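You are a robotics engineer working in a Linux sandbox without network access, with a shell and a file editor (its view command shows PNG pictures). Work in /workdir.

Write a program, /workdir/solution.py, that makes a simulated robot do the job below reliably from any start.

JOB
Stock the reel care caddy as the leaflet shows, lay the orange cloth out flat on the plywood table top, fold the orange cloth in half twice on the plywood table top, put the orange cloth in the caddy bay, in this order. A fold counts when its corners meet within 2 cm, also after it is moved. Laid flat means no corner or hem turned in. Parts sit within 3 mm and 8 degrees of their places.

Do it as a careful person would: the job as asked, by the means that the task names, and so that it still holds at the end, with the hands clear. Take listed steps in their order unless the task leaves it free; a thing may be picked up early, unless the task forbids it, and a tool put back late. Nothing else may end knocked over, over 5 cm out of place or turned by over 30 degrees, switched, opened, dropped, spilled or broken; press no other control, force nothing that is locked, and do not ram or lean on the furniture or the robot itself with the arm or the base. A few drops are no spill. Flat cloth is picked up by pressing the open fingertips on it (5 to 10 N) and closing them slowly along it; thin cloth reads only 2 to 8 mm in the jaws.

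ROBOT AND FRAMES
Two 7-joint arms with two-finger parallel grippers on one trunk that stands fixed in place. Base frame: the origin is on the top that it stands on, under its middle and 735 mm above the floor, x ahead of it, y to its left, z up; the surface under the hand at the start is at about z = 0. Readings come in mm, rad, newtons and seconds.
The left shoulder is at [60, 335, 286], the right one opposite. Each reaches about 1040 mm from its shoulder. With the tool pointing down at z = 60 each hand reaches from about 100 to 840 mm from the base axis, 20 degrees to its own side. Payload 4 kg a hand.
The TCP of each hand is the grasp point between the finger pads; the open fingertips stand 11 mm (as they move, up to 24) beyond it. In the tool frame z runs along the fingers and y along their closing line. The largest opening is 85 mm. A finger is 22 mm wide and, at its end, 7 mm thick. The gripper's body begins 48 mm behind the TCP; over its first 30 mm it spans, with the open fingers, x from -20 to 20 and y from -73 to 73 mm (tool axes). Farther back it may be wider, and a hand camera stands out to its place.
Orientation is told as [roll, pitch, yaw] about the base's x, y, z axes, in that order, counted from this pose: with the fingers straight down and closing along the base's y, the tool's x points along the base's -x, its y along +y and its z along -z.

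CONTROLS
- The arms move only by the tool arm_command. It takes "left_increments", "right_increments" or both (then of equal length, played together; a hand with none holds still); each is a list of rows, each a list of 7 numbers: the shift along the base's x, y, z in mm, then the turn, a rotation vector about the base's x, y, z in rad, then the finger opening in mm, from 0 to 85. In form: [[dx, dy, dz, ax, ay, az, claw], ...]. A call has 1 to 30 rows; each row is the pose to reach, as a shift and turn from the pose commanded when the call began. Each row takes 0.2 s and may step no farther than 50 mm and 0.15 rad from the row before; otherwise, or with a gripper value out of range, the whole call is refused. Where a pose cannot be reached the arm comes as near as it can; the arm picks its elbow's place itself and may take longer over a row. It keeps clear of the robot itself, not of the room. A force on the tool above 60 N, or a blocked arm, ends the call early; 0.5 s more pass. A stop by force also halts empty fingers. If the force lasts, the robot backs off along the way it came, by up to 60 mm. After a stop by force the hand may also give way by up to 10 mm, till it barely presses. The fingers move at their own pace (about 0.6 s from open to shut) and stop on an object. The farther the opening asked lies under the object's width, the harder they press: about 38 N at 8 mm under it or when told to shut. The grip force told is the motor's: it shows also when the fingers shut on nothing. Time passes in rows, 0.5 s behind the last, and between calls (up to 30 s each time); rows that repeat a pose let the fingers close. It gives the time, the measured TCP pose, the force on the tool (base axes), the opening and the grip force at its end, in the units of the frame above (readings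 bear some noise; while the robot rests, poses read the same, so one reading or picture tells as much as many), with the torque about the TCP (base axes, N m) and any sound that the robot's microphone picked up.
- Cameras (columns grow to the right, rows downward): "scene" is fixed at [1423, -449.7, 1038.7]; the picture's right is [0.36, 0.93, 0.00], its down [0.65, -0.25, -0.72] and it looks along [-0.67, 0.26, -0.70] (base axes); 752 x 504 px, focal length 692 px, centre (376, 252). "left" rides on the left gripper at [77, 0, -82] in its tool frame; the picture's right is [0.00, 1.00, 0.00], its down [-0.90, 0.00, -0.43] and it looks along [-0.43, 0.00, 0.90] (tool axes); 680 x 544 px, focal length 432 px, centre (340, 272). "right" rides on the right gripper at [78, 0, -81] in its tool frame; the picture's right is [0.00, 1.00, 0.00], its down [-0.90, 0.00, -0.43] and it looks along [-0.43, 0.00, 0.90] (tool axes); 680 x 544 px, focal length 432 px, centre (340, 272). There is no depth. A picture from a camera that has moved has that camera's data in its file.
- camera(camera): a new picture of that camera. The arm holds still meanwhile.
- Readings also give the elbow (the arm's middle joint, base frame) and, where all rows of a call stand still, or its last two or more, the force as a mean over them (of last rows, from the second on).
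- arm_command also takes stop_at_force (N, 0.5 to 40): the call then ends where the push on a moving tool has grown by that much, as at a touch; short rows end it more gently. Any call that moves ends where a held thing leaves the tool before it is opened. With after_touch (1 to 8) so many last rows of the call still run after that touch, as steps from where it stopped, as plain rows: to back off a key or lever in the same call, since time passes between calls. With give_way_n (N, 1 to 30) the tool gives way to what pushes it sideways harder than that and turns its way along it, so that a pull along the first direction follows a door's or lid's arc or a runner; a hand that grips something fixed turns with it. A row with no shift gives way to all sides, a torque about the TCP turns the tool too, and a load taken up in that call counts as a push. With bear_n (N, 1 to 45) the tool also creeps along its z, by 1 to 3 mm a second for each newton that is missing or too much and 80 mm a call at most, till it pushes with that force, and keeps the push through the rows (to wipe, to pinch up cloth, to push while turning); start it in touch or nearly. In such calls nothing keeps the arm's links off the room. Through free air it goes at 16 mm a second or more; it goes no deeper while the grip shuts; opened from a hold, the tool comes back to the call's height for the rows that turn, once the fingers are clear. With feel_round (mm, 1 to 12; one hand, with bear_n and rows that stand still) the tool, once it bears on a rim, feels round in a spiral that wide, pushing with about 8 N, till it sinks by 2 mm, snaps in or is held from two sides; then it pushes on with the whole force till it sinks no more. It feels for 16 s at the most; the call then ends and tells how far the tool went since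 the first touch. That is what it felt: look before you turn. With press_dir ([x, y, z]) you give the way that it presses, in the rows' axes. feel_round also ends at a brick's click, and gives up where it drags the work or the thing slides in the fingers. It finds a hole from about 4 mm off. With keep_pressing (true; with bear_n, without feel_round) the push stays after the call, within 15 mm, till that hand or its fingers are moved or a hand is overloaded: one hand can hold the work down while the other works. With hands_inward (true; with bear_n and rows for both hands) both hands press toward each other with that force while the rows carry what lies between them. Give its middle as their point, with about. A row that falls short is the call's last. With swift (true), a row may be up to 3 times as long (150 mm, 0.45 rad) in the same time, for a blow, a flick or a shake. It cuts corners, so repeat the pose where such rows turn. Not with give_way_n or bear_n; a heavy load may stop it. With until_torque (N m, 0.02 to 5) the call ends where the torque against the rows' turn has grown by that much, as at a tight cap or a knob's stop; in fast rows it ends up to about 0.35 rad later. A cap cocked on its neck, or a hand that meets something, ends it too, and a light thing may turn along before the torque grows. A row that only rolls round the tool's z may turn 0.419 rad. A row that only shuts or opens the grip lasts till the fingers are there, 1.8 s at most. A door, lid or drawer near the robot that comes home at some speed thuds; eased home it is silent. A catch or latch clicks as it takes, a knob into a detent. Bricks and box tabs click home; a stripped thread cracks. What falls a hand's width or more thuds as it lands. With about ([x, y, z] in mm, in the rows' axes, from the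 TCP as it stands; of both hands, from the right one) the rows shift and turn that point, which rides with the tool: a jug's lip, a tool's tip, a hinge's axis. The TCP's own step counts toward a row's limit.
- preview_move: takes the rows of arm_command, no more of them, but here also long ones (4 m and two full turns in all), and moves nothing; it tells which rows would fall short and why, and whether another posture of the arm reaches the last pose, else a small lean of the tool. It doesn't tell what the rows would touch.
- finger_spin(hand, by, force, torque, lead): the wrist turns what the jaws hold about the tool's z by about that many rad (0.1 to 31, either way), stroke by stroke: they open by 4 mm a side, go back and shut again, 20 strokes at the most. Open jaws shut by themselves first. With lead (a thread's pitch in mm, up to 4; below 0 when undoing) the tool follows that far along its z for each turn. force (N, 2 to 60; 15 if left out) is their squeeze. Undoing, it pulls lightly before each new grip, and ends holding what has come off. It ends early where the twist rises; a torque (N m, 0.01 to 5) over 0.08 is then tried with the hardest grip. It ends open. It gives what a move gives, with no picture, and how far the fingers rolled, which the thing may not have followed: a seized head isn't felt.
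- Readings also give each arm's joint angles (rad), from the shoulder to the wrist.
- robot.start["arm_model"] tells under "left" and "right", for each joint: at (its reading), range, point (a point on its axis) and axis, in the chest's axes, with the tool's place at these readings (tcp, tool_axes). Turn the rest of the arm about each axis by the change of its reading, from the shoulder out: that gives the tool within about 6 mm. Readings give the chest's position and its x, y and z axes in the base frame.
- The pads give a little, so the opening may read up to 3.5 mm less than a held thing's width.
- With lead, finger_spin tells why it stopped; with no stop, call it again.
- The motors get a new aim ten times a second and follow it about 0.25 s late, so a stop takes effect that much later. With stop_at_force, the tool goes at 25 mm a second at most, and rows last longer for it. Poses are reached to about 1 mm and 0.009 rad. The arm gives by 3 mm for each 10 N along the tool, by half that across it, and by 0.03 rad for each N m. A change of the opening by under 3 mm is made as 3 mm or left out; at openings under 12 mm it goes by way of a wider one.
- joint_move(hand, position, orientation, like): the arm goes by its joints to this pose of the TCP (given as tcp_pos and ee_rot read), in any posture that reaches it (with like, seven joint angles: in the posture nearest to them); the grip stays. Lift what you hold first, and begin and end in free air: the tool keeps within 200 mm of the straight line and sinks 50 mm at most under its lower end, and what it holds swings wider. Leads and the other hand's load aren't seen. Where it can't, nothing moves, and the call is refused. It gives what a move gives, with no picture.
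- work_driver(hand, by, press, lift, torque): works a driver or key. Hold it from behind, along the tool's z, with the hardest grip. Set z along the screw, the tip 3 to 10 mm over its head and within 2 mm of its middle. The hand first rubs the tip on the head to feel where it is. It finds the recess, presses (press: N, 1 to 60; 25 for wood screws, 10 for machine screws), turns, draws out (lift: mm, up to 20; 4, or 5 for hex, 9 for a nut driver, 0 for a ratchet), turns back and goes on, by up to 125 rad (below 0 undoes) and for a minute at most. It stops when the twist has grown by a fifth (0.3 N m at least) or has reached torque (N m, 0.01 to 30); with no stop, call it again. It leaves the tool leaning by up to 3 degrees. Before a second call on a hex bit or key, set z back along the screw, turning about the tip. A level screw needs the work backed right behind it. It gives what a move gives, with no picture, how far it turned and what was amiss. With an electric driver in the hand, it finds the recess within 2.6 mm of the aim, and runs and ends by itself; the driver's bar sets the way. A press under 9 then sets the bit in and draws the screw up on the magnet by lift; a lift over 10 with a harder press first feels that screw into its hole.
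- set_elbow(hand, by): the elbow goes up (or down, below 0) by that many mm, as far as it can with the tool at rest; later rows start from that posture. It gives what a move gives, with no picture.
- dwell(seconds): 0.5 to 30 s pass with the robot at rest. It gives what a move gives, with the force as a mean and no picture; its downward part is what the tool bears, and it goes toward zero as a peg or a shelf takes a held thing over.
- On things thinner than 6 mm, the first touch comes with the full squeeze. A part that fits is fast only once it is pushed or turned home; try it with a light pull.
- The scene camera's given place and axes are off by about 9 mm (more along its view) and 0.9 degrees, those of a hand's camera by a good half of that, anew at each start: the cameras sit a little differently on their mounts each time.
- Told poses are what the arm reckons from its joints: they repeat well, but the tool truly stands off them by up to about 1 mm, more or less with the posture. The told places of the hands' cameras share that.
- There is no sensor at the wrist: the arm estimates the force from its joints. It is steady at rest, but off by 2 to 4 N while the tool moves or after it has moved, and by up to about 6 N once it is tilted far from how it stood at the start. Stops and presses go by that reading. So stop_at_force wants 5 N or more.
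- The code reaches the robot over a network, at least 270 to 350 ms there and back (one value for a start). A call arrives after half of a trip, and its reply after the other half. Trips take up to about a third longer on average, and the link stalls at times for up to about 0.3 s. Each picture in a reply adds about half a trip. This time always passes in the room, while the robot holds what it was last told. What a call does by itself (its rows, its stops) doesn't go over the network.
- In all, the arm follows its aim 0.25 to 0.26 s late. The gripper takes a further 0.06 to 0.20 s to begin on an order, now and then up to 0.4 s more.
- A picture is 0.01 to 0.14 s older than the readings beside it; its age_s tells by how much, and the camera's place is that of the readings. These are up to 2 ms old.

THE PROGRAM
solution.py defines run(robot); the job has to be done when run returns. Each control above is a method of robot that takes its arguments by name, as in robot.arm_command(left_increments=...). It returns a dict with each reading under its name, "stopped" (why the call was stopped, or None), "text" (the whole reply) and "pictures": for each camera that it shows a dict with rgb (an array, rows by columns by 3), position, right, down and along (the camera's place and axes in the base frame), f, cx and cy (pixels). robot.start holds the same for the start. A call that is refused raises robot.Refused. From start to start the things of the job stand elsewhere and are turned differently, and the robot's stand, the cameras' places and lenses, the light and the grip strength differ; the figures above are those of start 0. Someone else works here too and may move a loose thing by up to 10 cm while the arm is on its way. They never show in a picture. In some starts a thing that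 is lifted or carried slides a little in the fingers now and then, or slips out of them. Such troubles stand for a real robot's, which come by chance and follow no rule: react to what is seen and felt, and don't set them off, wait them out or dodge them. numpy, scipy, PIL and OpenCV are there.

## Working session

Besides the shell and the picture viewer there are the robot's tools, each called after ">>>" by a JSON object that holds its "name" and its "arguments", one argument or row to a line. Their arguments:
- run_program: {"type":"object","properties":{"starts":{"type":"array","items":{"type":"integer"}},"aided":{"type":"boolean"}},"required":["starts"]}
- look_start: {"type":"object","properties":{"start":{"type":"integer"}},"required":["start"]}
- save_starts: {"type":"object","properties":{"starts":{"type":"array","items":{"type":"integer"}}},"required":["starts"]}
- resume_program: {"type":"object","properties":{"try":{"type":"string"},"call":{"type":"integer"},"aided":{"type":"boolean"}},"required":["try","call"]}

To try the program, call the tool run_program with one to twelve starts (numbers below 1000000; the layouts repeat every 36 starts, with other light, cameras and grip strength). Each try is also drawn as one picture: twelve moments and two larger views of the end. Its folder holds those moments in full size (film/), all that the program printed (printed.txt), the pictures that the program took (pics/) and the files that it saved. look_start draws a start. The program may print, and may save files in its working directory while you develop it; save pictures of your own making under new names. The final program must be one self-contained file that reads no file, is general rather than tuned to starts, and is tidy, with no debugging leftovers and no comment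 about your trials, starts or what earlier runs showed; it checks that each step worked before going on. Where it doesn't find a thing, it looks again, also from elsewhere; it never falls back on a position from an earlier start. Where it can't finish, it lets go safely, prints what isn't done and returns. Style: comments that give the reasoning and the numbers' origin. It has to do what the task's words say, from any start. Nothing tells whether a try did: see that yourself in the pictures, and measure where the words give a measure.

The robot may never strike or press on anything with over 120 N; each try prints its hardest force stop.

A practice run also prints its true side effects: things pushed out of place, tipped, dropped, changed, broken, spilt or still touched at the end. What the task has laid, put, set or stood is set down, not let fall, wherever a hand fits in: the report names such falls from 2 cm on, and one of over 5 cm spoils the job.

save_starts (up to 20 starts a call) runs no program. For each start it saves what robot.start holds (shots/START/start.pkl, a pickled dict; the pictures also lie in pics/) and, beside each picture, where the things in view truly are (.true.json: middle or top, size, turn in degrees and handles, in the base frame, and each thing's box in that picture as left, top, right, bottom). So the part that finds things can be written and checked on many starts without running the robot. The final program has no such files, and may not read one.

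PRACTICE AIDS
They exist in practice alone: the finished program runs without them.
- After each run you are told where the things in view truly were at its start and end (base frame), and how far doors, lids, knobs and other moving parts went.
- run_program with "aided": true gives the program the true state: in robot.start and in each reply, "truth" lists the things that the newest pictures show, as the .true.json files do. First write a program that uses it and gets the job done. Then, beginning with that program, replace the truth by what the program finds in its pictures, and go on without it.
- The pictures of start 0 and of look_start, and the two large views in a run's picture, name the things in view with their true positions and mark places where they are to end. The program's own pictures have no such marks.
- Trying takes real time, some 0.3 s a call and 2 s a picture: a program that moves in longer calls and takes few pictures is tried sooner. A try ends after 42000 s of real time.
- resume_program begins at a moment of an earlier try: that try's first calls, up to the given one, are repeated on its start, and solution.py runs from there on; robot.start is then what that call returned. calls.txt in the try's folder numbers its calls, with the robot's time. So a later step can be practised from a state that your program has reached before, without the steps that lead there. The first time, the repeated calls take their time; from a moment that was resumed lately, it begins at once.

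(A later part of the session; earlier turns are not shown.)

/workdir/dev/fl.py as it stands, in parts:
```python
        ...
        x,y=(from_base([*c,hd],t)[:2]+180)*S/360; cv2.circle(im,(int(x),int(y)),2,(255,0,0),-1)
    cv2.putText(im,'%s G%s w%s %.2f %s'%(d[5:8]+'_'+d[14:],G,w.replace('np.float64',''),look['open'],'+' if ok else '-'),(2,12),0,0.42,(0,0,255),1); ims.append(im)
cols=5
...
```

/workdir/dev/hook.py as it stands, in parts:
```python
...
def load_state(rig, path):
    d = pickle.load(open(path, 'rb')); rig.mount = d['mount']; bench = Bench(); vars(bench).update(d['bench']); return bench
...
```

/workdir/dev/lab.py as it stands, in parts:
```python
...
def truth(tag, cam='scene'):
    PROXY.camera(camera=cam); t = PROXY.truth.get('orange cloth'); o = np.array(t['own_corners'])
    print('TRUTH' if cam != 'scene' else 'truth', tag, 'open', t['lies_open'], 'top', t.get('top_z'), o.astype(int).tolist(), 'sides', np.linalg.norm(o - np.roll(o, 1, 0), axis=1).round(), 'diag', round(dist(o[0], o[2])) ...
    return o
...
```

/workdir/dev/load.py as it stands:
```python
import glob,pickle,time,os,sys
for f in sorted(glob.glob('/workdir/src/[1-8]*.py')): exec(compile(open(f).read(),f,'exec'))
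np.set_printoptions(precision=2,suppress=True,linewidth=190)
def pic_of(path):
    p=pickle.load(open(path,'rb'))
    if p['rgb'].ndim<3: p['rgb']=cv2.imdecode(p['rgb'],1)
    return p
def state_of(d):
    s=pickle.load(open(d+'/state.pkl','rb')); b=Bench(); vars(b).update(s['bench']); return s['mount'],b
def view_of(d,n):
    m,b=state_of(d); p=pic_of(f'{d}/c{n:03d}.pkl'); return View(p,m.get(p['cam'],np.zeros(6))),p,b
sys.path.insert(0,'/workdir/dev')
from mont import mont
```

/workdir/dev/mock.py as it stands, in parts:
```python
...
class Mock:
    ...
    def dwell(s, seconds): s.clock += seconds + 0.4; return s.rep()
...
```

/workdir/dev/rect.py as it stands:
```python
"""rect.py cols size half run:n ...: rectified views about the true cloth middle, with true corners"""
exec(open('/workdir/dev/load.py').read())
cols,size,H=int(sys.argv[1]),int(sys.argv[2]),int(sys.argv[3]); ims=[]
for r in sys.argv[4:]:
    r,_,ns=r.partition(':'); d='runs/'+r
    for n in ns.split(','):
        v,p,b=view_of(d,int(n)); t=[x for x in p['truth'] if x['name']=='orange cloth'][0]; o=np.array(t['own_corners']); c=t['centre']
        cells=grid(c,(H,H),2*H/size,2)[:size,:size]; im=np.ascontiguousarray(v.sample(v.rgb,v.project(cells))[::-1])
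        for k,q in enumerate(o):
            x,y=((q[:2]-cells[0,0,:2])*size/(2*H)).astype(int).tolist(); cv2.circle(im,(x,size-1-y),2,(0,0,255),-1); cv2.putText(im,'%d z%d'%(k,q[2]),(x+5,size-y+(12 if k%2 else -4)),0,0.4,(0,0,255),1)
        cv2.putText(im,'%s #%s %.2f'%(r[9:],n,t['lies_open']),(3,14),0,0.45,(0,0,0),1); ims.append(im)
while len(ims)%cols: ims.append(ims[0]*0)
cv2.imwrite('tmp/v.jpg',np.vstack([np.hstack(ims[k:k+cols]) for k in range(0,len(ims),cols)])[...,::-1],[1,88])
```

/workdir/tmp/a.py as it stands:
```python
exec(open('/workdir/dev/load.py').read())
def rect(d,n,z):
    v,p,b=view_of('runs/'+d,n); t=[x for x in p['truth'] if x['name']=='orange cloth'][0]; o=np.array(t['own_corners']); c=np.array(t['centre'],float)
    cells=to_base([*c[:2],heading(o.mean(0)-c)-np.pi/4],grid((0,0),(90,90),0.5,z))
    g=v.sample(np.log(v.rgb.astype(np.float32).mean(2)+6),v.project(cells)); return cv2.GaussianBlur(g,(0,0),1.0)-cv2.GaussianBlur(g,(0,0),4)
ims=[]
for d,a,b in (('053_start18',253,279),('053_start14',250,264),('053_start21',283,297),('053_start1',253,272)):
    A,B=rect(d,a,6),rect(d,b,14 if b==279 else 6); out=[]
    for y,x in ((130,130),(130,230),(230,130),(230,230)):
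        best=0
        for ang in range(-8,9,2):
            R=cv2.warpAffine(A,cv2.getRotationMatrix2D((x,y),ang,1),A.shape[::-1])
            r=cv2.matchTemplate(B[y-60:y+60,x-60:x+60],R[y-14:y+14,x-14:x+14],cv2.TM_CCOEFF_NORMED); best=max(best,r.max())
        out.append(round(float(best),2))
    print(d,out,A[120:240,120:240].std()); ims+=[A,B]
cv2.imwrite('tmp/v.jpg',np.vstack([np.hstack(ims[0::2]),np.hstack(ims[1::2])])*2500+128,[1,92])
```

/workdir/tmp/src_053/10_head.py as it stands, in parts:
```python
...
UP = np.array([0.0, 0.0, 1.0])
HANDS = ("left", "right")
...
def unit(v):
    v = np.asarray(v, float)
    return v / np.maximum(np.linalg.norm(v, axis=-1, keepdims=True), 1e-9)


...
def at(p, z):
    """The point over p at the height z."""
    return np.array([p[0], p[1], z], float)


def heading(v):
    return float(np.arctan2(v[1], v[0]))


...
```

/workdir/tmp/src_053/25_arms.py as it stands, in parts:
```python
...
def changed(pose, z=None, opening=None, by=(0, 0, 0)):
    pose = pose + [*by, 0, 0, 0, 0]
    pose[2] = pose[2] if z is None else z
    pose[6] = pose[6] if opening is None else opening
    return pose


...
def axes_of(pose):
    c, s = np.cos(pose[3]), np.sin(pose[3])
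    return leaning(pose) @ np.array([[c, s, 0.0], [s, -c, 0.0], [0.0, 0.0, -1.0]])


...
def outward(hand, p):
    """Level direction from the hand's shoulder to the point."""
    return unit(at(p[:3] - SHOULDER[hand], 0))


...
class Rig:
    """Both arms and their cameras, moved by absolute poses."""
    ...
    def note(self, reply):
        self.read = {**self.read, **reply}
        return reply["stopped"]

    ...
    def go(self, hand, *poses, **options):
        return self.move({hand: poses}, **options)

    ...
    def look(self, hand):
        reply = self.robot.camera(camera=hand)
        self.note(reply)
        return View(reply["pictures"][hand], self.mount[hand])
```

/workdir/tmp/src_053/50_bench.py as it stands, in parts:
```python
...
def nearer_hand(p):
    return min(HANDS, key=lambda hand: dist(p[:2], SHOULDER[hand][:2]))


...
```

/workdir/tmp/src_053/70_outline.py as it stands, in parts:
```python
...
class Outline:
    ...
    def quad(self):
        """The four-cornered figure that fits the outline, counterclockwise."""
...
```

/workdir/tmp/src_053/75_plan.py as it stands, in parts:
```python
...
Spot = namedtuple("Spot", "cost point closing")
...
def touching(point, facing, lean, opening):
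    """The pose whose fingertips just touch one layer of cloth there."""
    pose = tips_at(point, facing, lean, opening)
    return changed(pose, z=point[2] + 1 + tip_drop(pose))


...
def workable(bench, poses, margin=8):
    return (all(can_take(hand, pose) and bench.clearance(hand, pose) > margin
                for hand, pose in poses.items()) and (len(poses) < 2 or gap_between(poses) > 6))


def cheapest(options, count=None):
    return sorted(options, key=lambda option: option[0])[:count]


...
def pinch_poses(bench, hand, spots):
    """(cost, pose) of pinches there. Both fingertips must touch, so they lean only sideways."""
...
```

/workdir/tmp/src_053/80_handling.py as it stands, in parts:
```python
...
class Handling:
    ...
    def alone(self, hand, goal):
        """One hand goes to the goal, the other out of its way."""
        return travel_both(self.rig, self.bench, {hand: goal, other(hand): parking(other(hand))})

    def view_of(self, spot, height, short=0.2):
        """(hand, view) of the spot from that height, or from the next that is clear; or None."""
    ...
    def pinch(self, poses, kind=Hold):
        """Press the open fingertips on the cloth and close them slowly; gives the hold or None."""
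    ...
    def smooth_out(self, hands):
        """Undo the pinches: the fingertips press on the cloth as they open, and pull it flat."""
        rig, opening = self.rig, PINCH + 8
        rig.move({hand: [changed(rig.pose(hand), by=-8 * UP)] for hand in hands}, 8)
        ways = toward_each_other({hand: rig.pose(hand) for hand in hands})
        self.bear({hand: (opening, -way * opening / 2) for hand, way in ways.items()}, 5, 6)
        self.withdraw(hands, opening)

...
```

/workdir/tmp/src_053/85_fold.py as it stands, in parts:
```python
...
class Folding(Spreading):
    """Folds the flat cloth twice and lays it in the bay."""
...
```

View /workdir/tmp/v.jpg

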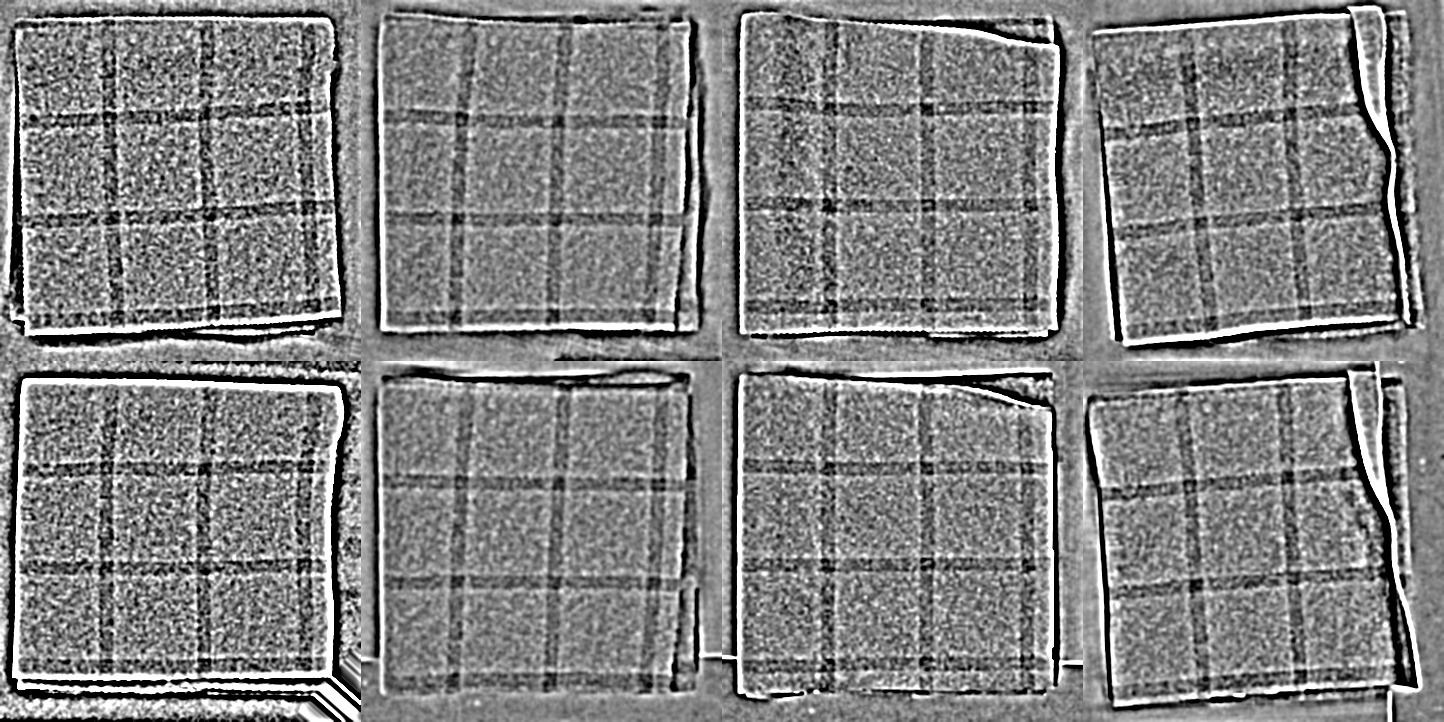

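```bash
cd /workdir; cat > dev/f2.py <<'E'
"""second folds and stows: corner heights above the lowest, xy gaps"""
import sys,json,glob,re,numpy as np
for d in sorted(glob.glob('/workdir/runs/04[4-9]_*')+glob.glob('/workdir/runs/05*')):
    line=''; flat=None
    for l in open(d+'/log.txt'):
        if l.startswith('NOTE clamped'): line+=' c'+l.split()[2][:3]
        if not l.startswith('EV '): continue
        e=json.loads(l[3:]); k=e['kind']
        if k=='look' and e.get('own') and e['open']>0.9: flat=np.array(e['own'])
        if k=='folded' and e.get('own'):
            o=np.array(e['own']); D=np.linalg.norm(o[:,None]-o,axis=2); X=np.linalg.norm(o[:,None,:2]-o[:,:2],axis=2)
            if e['L']>200:
                if 'xy' in line: print(line)
                g=sorted(int(D[i,j]) for i in range(4) for j in range(i))[:2]
                line='%-7s flat%-15s f1 %-15s G%-9s'%(d[14:].replace('start',''),'' if flat is None else flat[:,2].astype(int).tolist(),o[:,2].astype(int).tolist(),g)
            else: line+=' | z%-15s xy%-3d G%-3d%s'%((o[:,2]-o[:,2].min()).astype(int).tolist(),X.max(),D.max(),'' if e['ok'] else 'rej')
    if 'xy' in line: print(line)
E
python3 dev/f2.py | sed 's/, /,/g'
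```

```text
045_6   flat[11,10,1,1]  f1 [3,6,1,1]    G[10,39]  | z[9,4,0,14]   xy15  G16  | z[5,3,0,7]    xy11  G11 
046_1   flat[1,1,1,4]    f1 [3,2,3,2]    G[38,45]  | z[0,1,7,6]    xy54  G54  | z[0,1,4,4]    xy49  G49 
046_8   flat[1,4,1,1]    f1 [5,1,1,3]    G[10,17]  | z[1,0,5,12]   xy19  G19  | z[0,0,7,11]   xy14  G17 
051_0   flat[1,6,1,1]    f1 [4,1,1,3]    G[3,19]   c2.4 | z[2,0,12,10]  xy4   G12 
051_10  flat[1,3,1,1]    f1 [2,1,8,9]    G[3,4]    c2.7 | z[1,0,4,3]    xy3   G4   c4.4 | z[2,0,5,3]    xy9   G9  
051_13  flat[1,6,3,8]    f1 [2,9,7,1]    G[6,8]    c2.3 | z[0,3,5,11]   xy7   G11  c3.9 | z[0,3,5,10]   xy8   G12 
051_15  flat[2,8,3,1]    f1 [3,1,1,2]    G[9,37]   c2.3 | z[3,0,9,8]    xy37  G37  c3.6
051_15  flat[2,11,1,1]   f1 [1,1,5,3]    G[3,6]    c2.3 | z[0,17,6,2]   xy10  G18  c4.0 | z[0,18,7,4]   xy15  G23 rej
051_17  flat[8,7,1,1]    f1 [1,15,6,4]   G[6,24]   c2.4 | z[14,2,2,0]   xy14  G20  c4.4 | z[11,2,1,0]   xy25  G28 
051_2   flat[15,10,1,2]  f1 [1,16,4,1]   G[4,16]   c2.3 | z[16,2,2,0]   xy5   G16  c4.0 | z[15,2,1,0]   xy12  G19 
051_24  flat[1,15,2,1]   f1 [4,19,1,3]   G[11,24]  c2.5 | z[13,13,0,13] xy19  G23  c3.9 | z[11,16,0,17] xy27  G31 
051_3   flat[1,1,1,12]   f1 [4,2,1,16]   G[3,20]   c2.5 | z[9,10,0,7]   xy5   G11  c4.0 | z[10,11,0,9]  xy12  G16 
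051_31  flat[1,15,4,1]   f1 [4,18,1,1]   G[7,19]   c2.4 | z[5,4,0,7]    xy17  G17  c4.1 | z[6,7,0,8]    xy17  G17 
051_9   flat[9,26,9,1]   f1 [1,23,14,10] G[6,24]   c2.4 | z[15,0,6,3]   xy21  G22  c4.4 | z[15,0,7,3]   xy21  G21 
052_15  flat[1,4,6,1]    f1 [1,1,8,4]    G[5,8]    c2.3 | z[0,9,2,2]    xy9   G12  c4.0 | z[0,13,5,3]   xy17  G21 rej c2.3 c2.3 c2.3 c2.3 c2.0 c2.0 c2.0 c2.0 c2.3 c2.3 c2.3 c2.3
052_19  flat[4,11,2,3]   f1 [3,4,6,7]    G[7,64]   c2.4 | z[2,0,18,2]   xy64  G65  c4.0 | z[2,0,7,3]    xy80  G80 rej
052_28  flat[1,5,1,12]   f1 [1,1,3,14]   G[8,19]   c2.4 | z[0,13,12,8]  xy12  G16  c4.0 | z[0,14,10,10] xy14  G18 
052_9   flat[13,4,2,9]   f1 [10,1,1,12]  G[12,17]  c2.4 | z[8,13,0,9]   xy20  G23  c3.5 | z[4,16,0,10]  xy185 G185rej
053_1   flat[1,6,1,1]    f1 [1,1,1,1]    G[28,31]  c2.5 | z[0,25,5,0]   xy28  G29  c4.0 | z[0,14,1,0]   xy94  G94 
053_12  flat[1,14,4,15]  f1 [3,16,7,1]   G[9,15]   c2.4 | z[13,3,5,0]   xy38  G38  c4.1 | z[7,3,7,0]    xy54  G54 rej c3.7 c3.7 c3.1 c3.1
053_14  flat[1,1,1,1]    f1 [4,1,5,5]    G[7,7]    c2.4 | z[2,4,0,1]    xy13  G14  c4.0 | z[2,6,0,2]    xy12  G12 
053_16  flat[3,13,1,1]   f1 [1,1,4,2]    G[5,11]   c2.4 | z[4,0,2,2]    xy18  G18  c3.7 | z[6,0,3,4]    xy14  G14 rej c6.5 c6.1 c5.4 c5.4 c4.1 c4.1 c3.7 c3.7
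053_18  flat[1,21,1,1]   f1 [1,1,2,2]    G[6,6]    c2.3 | z[0,23,3,1]   xy18  G29  c3.9 | z[0,25,6,3]   xy18  G30 
053_20  flat[7,3,1,4]    f1 [6,1,1,6]    G[5,12]   c2.5 | z[1,8,0,2]    xy11  G13  c3.7 | z[3,8,0,1]    xy13  G15 
053_21  flat[1,12,1,1]   f1 [1,1,3,1]    G[7,8]    c2.6 | z[9,0,2,10]   xy7   G11  c3.8 | z[10,0,5,11]  xy7   G11 
053_33  flat[1,1,1,7]    f1 [2,2,2,1]    G[5,10]   c2.3 | z[0,1,2,16]   xy8   G17  c4.0 | z[0,1,3,17]   xy13  G21 
053_7   flat[16,13,1,1]  f1 [18,1,3,3]   G[18,45]  c2.3 | z[7,26,0,0]   xy38  G38  c4.0 | z[4,31,0,2]   xy48  G48 
053_8   flat[9,18,3,1]   f1 [8,21,1,1]   G[14,29]  c3.1 | z[5,8,0,11]   xy12  G13  c4.4 | z[6,12,0,11]  xy21  G24 
```

```bash
cd /workdir; cat dev/g5.py; python3 dev/g5.py '05[123]_*' | cut -c1-260
```

```text
"""top pair minus bottom pair of corners: a = toward the strip's ends, b = toward the loose side"""
exec(open('/workdir/dev/load.py').read())
import json,re
R=[]
for g in sys.argv[1:]:
  for d in sorted(glob.glob('runs/'+g),key=lambda d:int(d.split('start')[-1])):
    prev=None; st=None; out=''
    for l in open(d+'/log.txt'):
        if l.startswith('EV '):
            e=json.loads(l[3:])
            if e['kind']=='look': before,prev=prev,e
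            if e['kind']=='folded' and e.get('own'):
                o=np.array(e['own'])
                if e['L']>200: st=1; continue
                q=np.array([at(p,0) for p in prev['quad']]); k=np.linalg.norm(q-o.mean(0),axis=1).argmin()
                e1,e2=unit(q[k]-q[k-1]),unit(q[k]-q[(k+1)%4])
                if st==1:
                    ob=np.array(before['own']); moved=np.linalg.norm(o-ob,axis=1); top=np.argsort(moved)[2:]; bot=np.argsort(moved)[:2]
                    w=unit((o-ob)[top].mean(0)); first=e1@w>e2@w; st=2
                    top=top[np.argsort(o[top,2])]; bot=bot[np.argsort(o[bot,2])]
                    a,b=(e1,e2) if first else (e2,e1); dlt=o[top].mean(0)-o[bot].mean(0); r2=(dlt@a,dlt@b)
                    out+='%s f2 a%4.0f b%4.0f  inner-outer: top a%4.0f b%4.0f bot a%4.0f b%4.0f'%(d[5:].ljust(12),*r2,(o[top[0]]-o[top[1]])@a,(o[top[0]]-o[top[1]])@b,(o[bot[1]]-o[bot[0]])@a,(o[bot[1]]-o[bot[0]])@b); hand=np.cross(a,b)[2]
                elif st==2:
                    a,b=(e1,e2) if np.cross(e1,e2)[2]*hand>0 else (e2,e1); dlt=o[top].mean(0)-o[bot].mean(0); st=3
                    out+=' | bay a%4.0f b%4.0f  all b %s'%(dlt@a,dlt@b,((o[[*bot,*top]]-o[bot[0]])@b).round().astype(int)); R.append((*r2,dlt@a,dlt@b))
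    if out: print(out)
print(np.median(R,0))
051_start0   f2 a  -4 b  -0  inner-outer: top a  -1 b  -2 bot a   0 b   1
053_start1   f2 a   2 b   7  inner-outer: top a   7 b  15 bot a  -3 b  28 | bay a  36 b  24  all b [ 0 55 48 55]
051_start2   f2 a  -1 b   1  inner-outer: top a  -2 b   4 bot a  -0 b  -5 | bay a  -1 b  -5  all b [  0  -8  -6 -12]
051_start3   f2 a  -1 b  -3  inner-outer: top a   1 b   1 bot a  -5 b  -1 | bay a   2 b  -8  all b [  0  -4  -8 -11]
053_start7   f2 a  11 b   9  inner-outer: top a  10 b   5 bot a -36 b -15 | bay a  17 b  11  all b [  0 -28   0  -6]
053_start8   f2 a   3 b   0  inner-outer: top a   6 b   9 bot a -11 b   2 | bay a   2 b -12  all b [  0  -3  -8 -20]
052_start9   f2 a  -7 b  -8  inner-outer: top a  15 b   7 bot a  -4 b   2 | bay a -71 b -79  all b [   0   -2  -15 -146]
051_start9   f2 a -10 b  -7  inner-outer: top a  -6 b -14 bot a   3 b   2 | bay a   5 b -12  all b [  0  -1 -16  -8]
051_start10  f2 a  -1 b   0  inner-outer: top a  -1 b   1 bot a   2 b   1 | bay a  -4 b  -7  all b [ 0  0 -6 -7]
053_start12  f2 a -10 b -14  inner-outer: top a -19 b -30 bot a   3 b   5 | bay a -14 b -23  all b [  0   1 -41  -4]
051_start13  f2 a   0 b   1  inner-outer: top a   7 b  -2 bot a  -1 b  -2 | bay a   1 b  -5  all b [ 0 -2 -5 -7]
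053_start14  f2 a  -3 b   4  inner-outer: top a  13 b   0 bot a  -5 b   3 | bay a   2 b  -5  all b [ 0 -1 -4 -6]
052_start15  f2 a  -1 b  -2  inner-outer: top a   9 b   1 bot a  -4 b   1 | bay a  -1 b -15  all b [  0  -1 -14 -17]
051_start15  f2 a   5 b  10  inner-outer: top a   9 b   7 bot a   9 b  36051_start15  f2 a  -0 b  -2  inner-outer: top a  10 b   3 bot a  -2 b   1 | bay a  -4 b -11  all b [  0   0  -7 -14]
053_start16  f2 a  -4 b  12  inner-outer: top a  -1 b   2 bot a   3 b  11 | bay a  -5 b   7  all b [ 0 12 14 12]
051_start17  f2 a -11 b   6  inner-outer: top a   2 b  -4 bot a  -3 b  -4 | bay a -16 b   6  all b [ 0 -4 -4 11]
053_start18  f2 a -10 b   4  inner-outer: top a  12 b   3 bot a  -4 b   3 | bay a  -8 b  -4  all b [ 0  2  0 -5]
052_start19  f2 a  -2 b  32  inner-outer: top a   0 b   1 bot a  13 b  63 | bay a  30 b  12  all b [ 0 29 28 25]
053_start20  f2 a  -4 b   0  inner-outer: top a  -1 b  11 bot a   3 b   1 | bay a  -1 b  -7  all b [  0  -1  -1 -13]
053_start21  f2 a   0 b   3  inner-outer: top a   5 b  -3 bot a   6 b   4 | bay a  -1 b  -2  all b [ 0  0 -4  1]
051_start24  f2 a  -4 b  -4  inner-outer: top a -18 b  -4 bot a -10 b  -3 | bay a  -4 b -11  all b [  0  -9 -17 -14]
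052_start28  f2 a  -2 b   0  inner-outer: top a  12 b  -4 bot a  -5 b  -1 | bay a  -0 b  -6  all b [ 0 -2 -8 -6]
051_start31  f2 a   9 b   2  inner-outer: top a  12 b  -1 bot a  -4 b   4 | bay a   8 b  -7  all b [ 0  1 -6 -7]
053_start33  f2 a  -2 b  -1  inner-outer: top a   6 b   6 bot a  -6 b   4 | bay a  -1 b  -7  all b [  0   2  -3 -10]
[-1.5   0.44 -0.9  -6.78]
```

```bash
cd /workdir; python3 dev/rect.py 4 400 115 053_start8:442,454 053_start20:340,351 053_start33:316,327 053_start14:264,276 053_start21:297,309 053_start16:272,283
```

```text
(no output)
```

View /workdir/tmp/v.jpg

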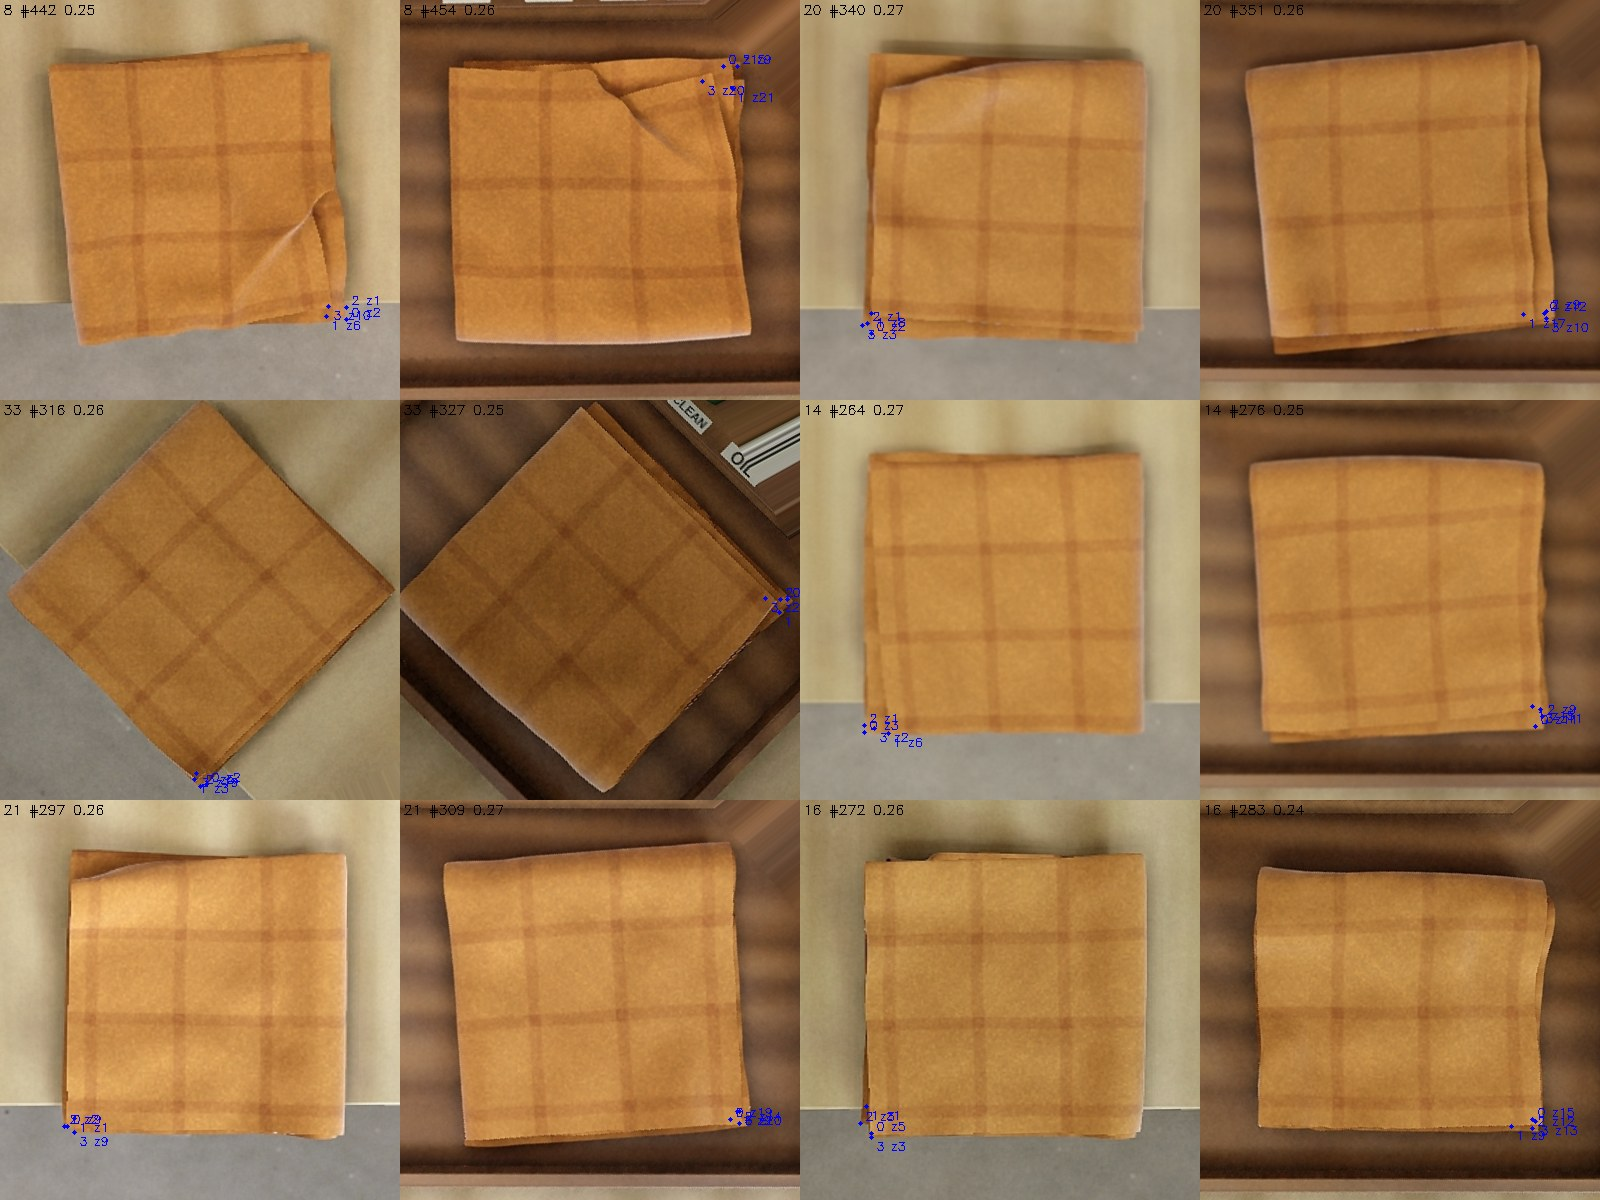

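```bash
cd /workdir; sed -e 's/^R=\[\]/R=[]; P=[]/' -e "s/; st=3$/; st=3; P.append((d[5:],(o[[*bot,*top]]-o[bot[0]])@np.column_stack([a,b,UP])-np.outer([0,0,1,1],[0,3.5*('053' in d),0])))/" -e 's/    if out: print(out)//' dev/g5.py > tmp/a.py; cat >> tmp/a.py <<'E'
P=[(n,p) for n,p in P if np.abs(p).max()<30]
for n,p in P: print(n.ljust(12),p[1:].round().astype(int).tolist())
print(np.mean([p for n,p in P],0).round(1),np.std([p for n,p in P],0).round(1))
def G(da,db,e=0): return np.array([np.linalg.norm((q:=p+np.outer([0,0,1,1],[da,db,0])+np.outer([1,0,0,1],[0,e,0]))[:,None]-q,axis=2).max() for n,p in P])
for da in (0,2,4,6):
    print(da,[(db,round(G(da,db).mean(),1),int((G(da,db)>20).sum())) for db in (3.5,6,8,10,12)])
print([(e,round(G(3,8,e).mean(),1)) for e in (-2,0,2,4)],np.sort(G(3,8)).round())
E
python3 tmp/a.py '05[123]_*' | sed 's/np.float64//g'
```

```text
[-1.5   0.44 -0.9  -6.78]
051_start2   [[2, -8, 1], [1, -6, 2], [-1, -12, 15]]
051_start3   [[-8, -4, 9], [0, -8, 10], [-4, -11, 11]]
053_start8   [[-13, -3, 12], [0, -11, 6], [-9, -24, 11]]
051_start9   [[20, -1, 4], [14, -16, -3], [15, -8, 12]]
051_start10  [[3, 0, 2], [-3, -6, 3], [-3, -7, 5]]
051_start13  [[-1, -2, 3], [4, -5, 5], [-4, -7, 10]]
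053_start14  [[-4, -1, 2], [6, -8, 2], [-6, -9, 6]]
052_start15  [[0, -1, 3], [4, -14, 5], [-7, -17, 13]]
051_start15  [[-3, 0, 4], [1, -7, 7], [-12, -14, 18]]
053_start16  [[0, 12, 3], [-4, 10, 4], [-5, 8, 6]]
051_start17  [[-4, -4, 1], [-13, -4, 2], [-23, 11, 11]]
053_start18  [[-7, 2, 3], [-5, -3, 6], [-17, -9, 25]]
053_start20  [[4, -1, 1], [1, -5, 3], [1, -17, 8]]
053_start21  [[7, 0, 5], [5, -8, 10], [0, -3, 11]]
051_start24  [[-11, -9, 16], [-21, -17, 17], [2, -14, 11]]
052_start28  [[-7, -2, 10], [3, -8, 10], [-11, -6, 14]]
051_start31  [[-3, 1, 7], [12, -6, 6], [1, -7, 8]]
053_start33  [[-9, 2, 1], [-3, -6, 3], [-8, -13, 17]]
[[ 0.   0.   0. ]
 [-1.9 -1.   4.8]
 [ 0.1 -7.1  5.4]
 [-5.  -8.8 11.8]] [[0.  0.  0. ]
 [7.4 4.3 4.2]
 [8.  5.7 4.3]
 [7.9 8.2 4.7]]
0 [(3.5, (18.9), 7), (6, (18.3), 7), (8, (18.2), 6), (10, (18.3), 6), (12, (18.6), 6)]
2 [(3.5, (18.5), 7), (6, (17.9), 6), (8, (17.7), 6), (10, (17.8), 6), (12, (18.3), 6)]
4 [(3.5, (18.5), 8), (6, (17.9), 6), (8, (17.7), 5), (10, (17.9), 6), (12, (18.4), 6)]
6 [(3.5, (18.9), 8), (6, (18.4), 7), (8, (18.3), 6), (10, (18.4), 7), (12, (18.9), 7)]
[(-2, (17.8)), (0, (17.7)), (2, (17.8)), (4, (18.1))] [ 5. 10. 12. 13. 13. 13. 16. 16. 16. 19. 19. 19. 20. 21. 21. 27. 29. 30.]
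```

```bash
cd /workdir; ls -t dev | head -30 | tr '\n' ' '; cat dev/build.sh; grep -l load_state dev/x*.py; tail -25 $(grep -l load_state dev/x*.py | tail -1); sed -n 190,197p runs/053_start18/calls.txt | cut -c1-150; cat src/10_head.py; sed -n 1,58p src/25_arms.py
```

```text
f2.py zh.py f1.py pz.py x8.py hc.py dry2.py g5.py cg.py fl.py sw.py tk2.py tk.py lf.py ev2.py mock.py sub.py g4.py g3.py g2.py g1.py evs.py t46.py t47.py cfeat.py cshow.py cset.py chain2.py chain.py m1.py #!/bin/bash
# build.sh [dev experiment file]: without 'final', the dev harness is appended
cd /workdir
if [ "$1" == final ]; then cat src/*.py > solution.py; else cat src/*.py dev/hook.py $@ > solution.py; fi
python3 -c "import solution" && rm -rf __pycache__ && wc -l solution.py
dev/x2.py
dev/x4.py
dev/x5.py
dev/x7.py
    rig.move({k: [changed(p, by=25 * UP), shut(p, 70)] + [shut(p, w) for w in (60, 50, 40, 30, 20, 10, 0, 0)] for k, p in poses.items()})
    hold = Hold({k: rig.pose(k) for k in poses}); print('NOTE grip', [rig.width(k) for k in poses])
    if not all(map(F.holding, poses)): F.withdraw(poses, 50); return False
    F.lay(hold, way, lane, SECOND_FOLD); F.withdraw(poses, 42, -12 * lane.trail); return True
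def stock_test(robot):
    rig = Rig(robot); bench = survey(rig); Stocking(rig, bench).stock()
    for hand in HANDS: park(rig, bench, hand)
def dev_run(robot):
    global RIG
    if int(os.getcwd().split('start')[-1]) >= 36: return stock_test(robot)
    start, rig, bench = quick_start(robot); RIG = rig; k = [0, 1, 2, 3, 4, 5, 6, 7, 15, 24, 31, 33].index(start)
    F = Folding(rig, bench); V.update(bonus=bonus, offset=(28, 54)[k % 2], first=(40.0, 70.0)[k // 2 % 2])
    ops = (['notchH', 'T1', 'notch', 'T2', 'gatherH', 'T1'], ['T2', 'notchH', 'T1', 'gatherH', 'T2', 'notch'], ['T1', 'notch', 'T2', 'notchH', 'T1', 'gatherH'])[k % 3]
    try:
        for cycle in range(3):
            ev('cycle', offset=V['offset'], first=V['first']); ol = F.flatten(); ev('flat')
            if not F.fold(ol, FIRST_FOLD): print('NOTE no fold1'); continue
            ol = report(F, 'fold1', (SIDE, SIDE / 2), 360)
            if np.abs(ol.excess(SIDE, SIDE / 2)).max() > 40 or not F.fold(ol, SECOND_FOLD): print('NOTE no fold2'); continue
            ol = report(F, 'fold2')
            for op in ops:
                if RIG.read['clock'] > LIMIT - 20 or np.ptp(own(), axis=0).max() > 90: break
                if (transfer if op[0] == 'T' else jog)(F, ol, op): ol = report(F, op)
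            if RIG.read['clock'] > LIMIT - 250: break
    except TimeUp: pass
190 450.8 s arm_command
191 453.5 s arm_command
192 454.7 s arm_command
193 458.0 s arm_command
194 458.3 s camera
195 464.2 s arm_command
196 466.0 s arm_command
197 467.6 s arm_command
"""Stock the reel care caddy, spread the orange cloth, fold it twice and lay it in the bay.

Lengths are in mm and angles in rad unless a name says degrees. Caddy coordinates are
(u, v, z): from the caddy's middle, u along the rack toward its smallest hole, v toward
the rack and the leaflet behind it, z up from the table.
"""
import contextlib
import functools
import itertools
from collections import namedtuple

import cv2
import numpy as np
from scipy.ndimage import (binary_fill_holes, distance_transform_edt, gaussian_filter1d,
                           map_coordinates, maximum_filter1d)
from scipy.optimize import least_squares, minimize
from scipy.spatial.transform import Rotation as Rot

UP = np.array([0.0, 0.0, 1.0])
HANDS = ("left", "right")


class Trouble(Exception):
    """A step can't be finished; the text says what is missing."""


def unit(v):
    v = np.asarray(v, float)
    return v / np.maximum(np.linalg.norm(v, axis=-1, keepdims=True), 1e-9)


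def dist(a, b):
    return float(np.linalg.norm(np.asarray(a, float) - np.asarray(b, float)))


def at(p, z):
    """The point over p at the height z."""
    return np.array([p[0], p[1], z], float)


def heading(v):
    return float(np.arctan2(v[1], v[0]))


def toward(angle):
    return np.array([np.cos(angle), np.sin(angle), 0.0])


def wrap(angle, period=2 * np.pi):
    return (angle + period / 2) % period - period / 2


def turn(angle):
    c, s = np.cos(angle), np.sin(angle)
    return np.array([[c, -s, 0.0], [s, c, 0.0], [0.0, 0.0, 1.0]])


def to_base(pose, points):
    """Points of a frame that lies at pose (x, y, yaw) on the table, in the base frame."""
    return np.asarray(points, float) @ turn(pose[2]).T + at(pose, 0)


def from_base(pose, points):
    return (np.asarray(points, float) - at(pose, 0)) @ turn(pose[2])


def fit_line(points):
    """Middle, direction (from the first point to the last) and scatter of the points."""
    middle = points.mean(0)
    _, spread, axes = np.linalg.svd(points - middle, full_matrices=False)
    return (middle, axes[0] * np.sign(axes[0] @ (points[-1] - points[0])),
            spread[1] / np.sqrt(len(points)))


def grid(centre, half, step, z):
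    """Level grid of points: rows run along y, columns along x."""
    x, y = np.meshgrid(*(np.arange(-h, h + step / 2, step) for h in half))
    return np.stack([x + centre[0], y + centre[1], np.full(x.shape, float(z))], -1)


# ---------------------------------------------------------------------------- the arms

# A pose is [x, y, z, facing, lean x, lean y, opening]: facing is the heading of the tool's
# x (the camera's side), lean the way and the angle that the fingers point off plumb.
SHOULDER = {"left": np.array([60.0, 335.0, 286.0]), "right": np.array([60.0, -335.0, 286.0])}
WRIST_BACK = 310.0      # from the TCP back to the wrist's centre, by the arm model
LONGEST = 712.0         # shoulder to wrist; the straight arm has 735 and is singular there
SHORTEST = 255.0        # the elbow's limit allows 243
CAMERA, CAMERA_PITCH = np.array([77.5, 0.0, -81.5]), 0.445
WIDE = 85.0
DOWN_AXES = np.diag([-1.0, 1.0, -1.0])   # the tool's axes at roll = pitch = yaw = 0


def pose_at(p, facing, lean=(0, 0), opening=WIDE):
    return np.array([p[0], p[1], p[2], facing, lean[0], lean[1], opening], float)


def changed(pose, z=None, opening=None, by=(0, 0, 0)):
    pose = pose + [*by, 0, 0, 0, 0]
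    pose[2] = pose[2] if z is None else z
    pose[6] = pose[6] if opening is None else opening
    return pose


def leaning(pose):
    return cv2.Rodrigues(np.array([pose[5], -pose[4], 0.0]))[0]


def axes_of(pose):
    c, s = np.cos(pose[3]), np.sin(pose[3])
    return leaning(pose) @ np.array([[c, s, 0.0], [s, -c, 0.0], [0.0, 0.0, -1.0]])


def pose_of(p, R, opening):
    """The pose that has the tool's axes R."""
    pose = pose_at(p, 0, unit(R[:2, 2]) * np.arccos(np.clip(-R[2, 2], -1, 1)), opening)
    pose[3] = heading(leaning(pose).T @ R[:, 0])
    return pose


def wrist_of(pose):
    return pose[:3] - WRIST_BACK * axes_of(pose)[:, 2]


def tip_drop(pose):
    """How far the fingertips' lowest corner lies under the TCP; they advance as they close."""
    x, y, z = axes_of(pose)[2]
    return -z * (24 - 13 * (max(pose[6] - 10, 0) / 75) ** 2) + 11 * abs(x) + (pose[6] / 2 + 7) * abs(y)


def outward(hand, p):
    """Level direction from the hand's shoulder to the point."""
    return unit(at(p[:3] - SHOULDER[hand], 0))


def least_lean(hand, p, way):
    """The least lean toward way that keeps the wrist in reach (cosine rule); inf if none does."""
    d = p[:3] - SHOULDER[hand]
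```

```bash
cd /workdir; cat > dev/x9.py <<'E'

def own():
    RIG.robot.camera(camera='scene'); return np.array(PROXY.truth['orange cloth']['own_corners'])
def show(tag):
    o = own(); t = PROXY.truth['orange cloth']; print('NOTE', tag, o.astype(int).tolist(), t['lies_open'], t['top_z'], np.linalg.norm(o - np.roll(o, -1, 0), axis=1).round()); return o
def pair(F, spot, height, tag, base=60):
    hand, v = F.view_of(spot, height, 0.1); n = PROXY.n; p = RIG.pose(hand)
    RIG.go(hand, changed(p, by=at(axes_of(p)[:, 1], 0) * base)); RIG.look(hand); print('NOTE pair', tag, n, PROXY.n)
def begin(robot, run):
    rig = Rig(robot); bench = load_state(rig, '/workdir/runs/%s/state_end.pkl' % run)
    for h in HANDS: rig.note(robot.dwell(seconds=0.5)); break
    return rig, bench, Folding(rig, bench)
E
cat > dev/x10.py <<'E'
def dev_run(robot):
    rig, bench, F = begin(robot, '053_start18'); o = show('flat'); F.spot = at(o.mean(0), 0)
    q = F.look().quad(); pair(F, F.spot, 520, 'whole', 90); k = np.linalg.norm(q - o[1], axis=1).argmin(); c = at(q[k], 0); inward = unit(at(q.mean(0) - c, 0))
    pair(F, c + inward * 20, 220, 'corner')
    hand = nearer_hand(c)
    for back in (40, 27, 14, 5):
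        p = c + inward * back
        for far in np.arange(0, 1, 0.1):
            pose = touching(at(p, 1), heading(outward(hand, p)), outward(hand, p) * far, 0)
            if workable(bench, {hand: changed(pose, by=UP * 40)}): break
        if back == 40: F.alone(hand, changed(pose, by=40 * UP))
        rig.go(hand, changed(pose, by=4 * UP), changed(pose, by=3 * UP), step=12)
        rig.go(hand, *[rig.pose(hand)] * 14, bear_n=30, press_dir=[0, 0, -1])
        rig.go(hand, changed(pose, by=4 * UP))
    rig.go(hand, changed(pose, by=50 * UP)); show('ironed')
    for back in (30, 24):
        _, hand, pose = cheapest((cost, h, pose) for h in HANDS for cost, pose in pinch_poses(bench, h, [Spot(0, c + inward * back, heading(inward))]))[0]
        if F.pinch({hand: pose}): show('pinched'); F.smooth_out([hand])
        show('after pinch %d' % back); pair(F, c + inward * 20, 220, 'corner')
E
dev/build.sh dev/x8.py dev/x9.py dev/x10.py
```

```text
2751 solution.py
```

>>> {"name": "resume_program", "arguments": {
  "try": "053_start18",
  "call": 194,
  "aided": true
}}

```text
start 18: the program ran to its end; ended at 564 s after 55 calls; force stops 0; side effects: none; picture: runs/054_start18/film.png
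truly, at the start (base frame, mm): grease jar middle [515.0, -77.0, 32.0], turned 42.0 degrees; polish jar middle [375.0, -77.0, 36.0], turned -42.0 degrees; cleaner bottle middle [445.0, -80.0, 52.0], turned 0.0 degrees; reel oil bottle middle [540.0, 8.0, 49.0], turned 57.0 degrees; swab tube middle [413.0, 6.0, 49.0], turned -19.0 degrees; wax stick middle [350.0, 3.0, 40.0], turned -57.0 degrees; graphite tube middle [477.0, 10.0, 46.0], turned 19.0 degrees; orange cloth middle [865.0, 12.0, 20.0], its own corners [[833.0, -79.0, 12.0], [878.0, -16.0, 1.0], [945.0, -4.0, 5.0], [744.0, 96.0, 1.0]], 30% lying open; plywood table top top [445.0, -2.0, 0.0], turned 0.0 degrees; caddy bay top [445.0, -28.0, 8.0], turned 0.0 degrees; caddy leaflet middle [410.0, 260.0, 133.0], turned 0.0 degrees; reel care caddy middle [445.0, -2.0, 14.0], turned 0.0 degrees
truly, at the end (base frame, mm): grease jar middle [338.0, 105.0, 32.0], turned 42.0 degrees; polish jar middle [385.0, 106.0, 36.0], turned -42.0 degrees; cleaner bottle middle [429.0, 106.0, 52.0], turned -1.0 degrees; reel oil bottle middle [470.0, 106.0, 49.0], turned 57.0 degrees; swab tube middle [505.0, 106.0, 49.0], turned -16.0 degrees; wax stick middle [536.0, 106.0, 40.0], turned 27.0 degrees; graphite tube middle [564.0, 106.0, 46.0], turned 18.0 degrees; orange cloth middle [735.0, -114.0, 2.0], its own corners [[595.0, 56.0, 1.0], [577.0, -241.0, 21.0], [874.0, -282.0, 1.0], [906.0, 21.0, 1.0]], 97% lying open; plywood table top top [445.0, -2.0, 0.0], turned 0.0 degrees; caddy bay top [445.0, -28.0, 8.0], turned 0.0 degrees; reel care caddy middle [445.0, -2.0, 14.0], turned 0.0 degrees; caddy leaflet middle [409.0, 260.0, 133.0], turned 0.0 degrees
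```

```bash
cd /workdir; d=$(ls -d runs/* | tail -1); echo $d; grep -E "NOTE|Error|Trouble|File|bear_n" $d/log.txt | cut -c1-200
```

```text
runs/054_start18
NOTE flat [[632, 91, 1], [618, -209, 21], [923, -240, 1], [945, 63, 1]] 0.98 21.0 [301. 307. 304. 314.]
NOTE pair whole 6 8
NOTE pair corner 10 12
  #15 482s/55r  {'bear_n': 30, 'press_dir': [0, 0, -1]} | r [ 645.8 -190.7   25.3] F[-7 -2 30] w0.0 g27 q3,5,6,7 [-0.   0.1  0.9 -0. ] ez522
  #18 489s/92r  {'bear_n': 30, 'press_dir': [0, 0, -1]} | r [ 630.1 -198.7   25.3] F[-4  0 29] w0.0 g27 q3,5,6,7 [-0.   0.   0.9 -0. ] ez531
  #21 496s/133r  {'bear_n': 30, 'press_dir': [0, 0, -1]} | r [ 623.1 -208.6   25.2] F[-7  2 31] w0.0 g28 q3,5,6,7 [-0.   0.   0.9 -0. ] ez536
  #24 502s/176r  {'bear_n': 30, 'press_dir': [0, 0, -1]} | r [ 614.4 -214.5   25.3] F[-4  2 31] w0.0 g28 q3,5,6,7 [-0.   0.   0.8 -0. ] ez545
NOTE ironed [[611, 72, 1], [586, -232, 21], [892, -268, 1], [922, 36, 1]] 0.99 21.0 [306. 309. 305. 313.]
  #31 517s/246r  {'bear_n': 8, 'press_dir': [0, 0, -1]} | r [ 636.2 -197.7   25.3] F[-3 -1  8] w2.0 g26 q3,5,6,7 [ 0.2 -0.2  0.9 -0.9] ez528
NOTE pinch True [2.0] [[634.02, -198.04, 22.92, -0.87, 0.0, 0.0, 40.0]]
NOTE pinched [[599, 61, 1], [600, -225, 20], [877, -279, 1], [910, 24, 1]] 0.94 24.0 [287. 283. 305. 313.]
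  #35 525s/307r  {'bear_n': 5, 'press_dir': [0, 0, -1]} | r [ 634.5 -198.2   22.6] F[-1  0  6] w48.8 g0 q3,5,6,7 [ 0.2 -0.2  0.9 -1. ] ez526
NOTE after pinch 30 [[599, 61, 1], [585, -236, 21], [877, -279, 1], [910, 24, 1]] 0.96 21.0 [298. 296. 305. 313.]
NOTE pair corner 39 41
  #45 546s/375r  {'bear_n': 8, 'press_dir': [0, 0, -1]} | r [ 631.4 -201.4   25.7] F[-2 -2  9] w2.0 g24 q3,5,6,7 [ 0.2 -0.2  0.9 -0.9] ez532
NOTE pinch True [2.0] [[629.45, -201.91, 22.92, -0.87, 0.0, 0.0, 40.0]]
NOTE pinched [[595, 56, 1], [597, -228, 21], [874, -282, 1], [906, 21, 1]] 0.94 24.0 [285. 283. 305. 313.]
  #49 554s/425r  {'bear_n': 5, 'press_dir': [0, 0, -1]} | r [ 630.2 -201.5   22.5] F[-1 -1  5] w48.4 g1 q3,5,6,7 [ 0.2 -0.2  0.9 -0.9] ez531
NOTE after pinch 24 [[595, 56, 1], [577, -241, 21], [874, -282, 1], [906, 21, 1]] 0.97 21.0 [298. 300. 305. 313.]
NOTE pair corner 53 55
```

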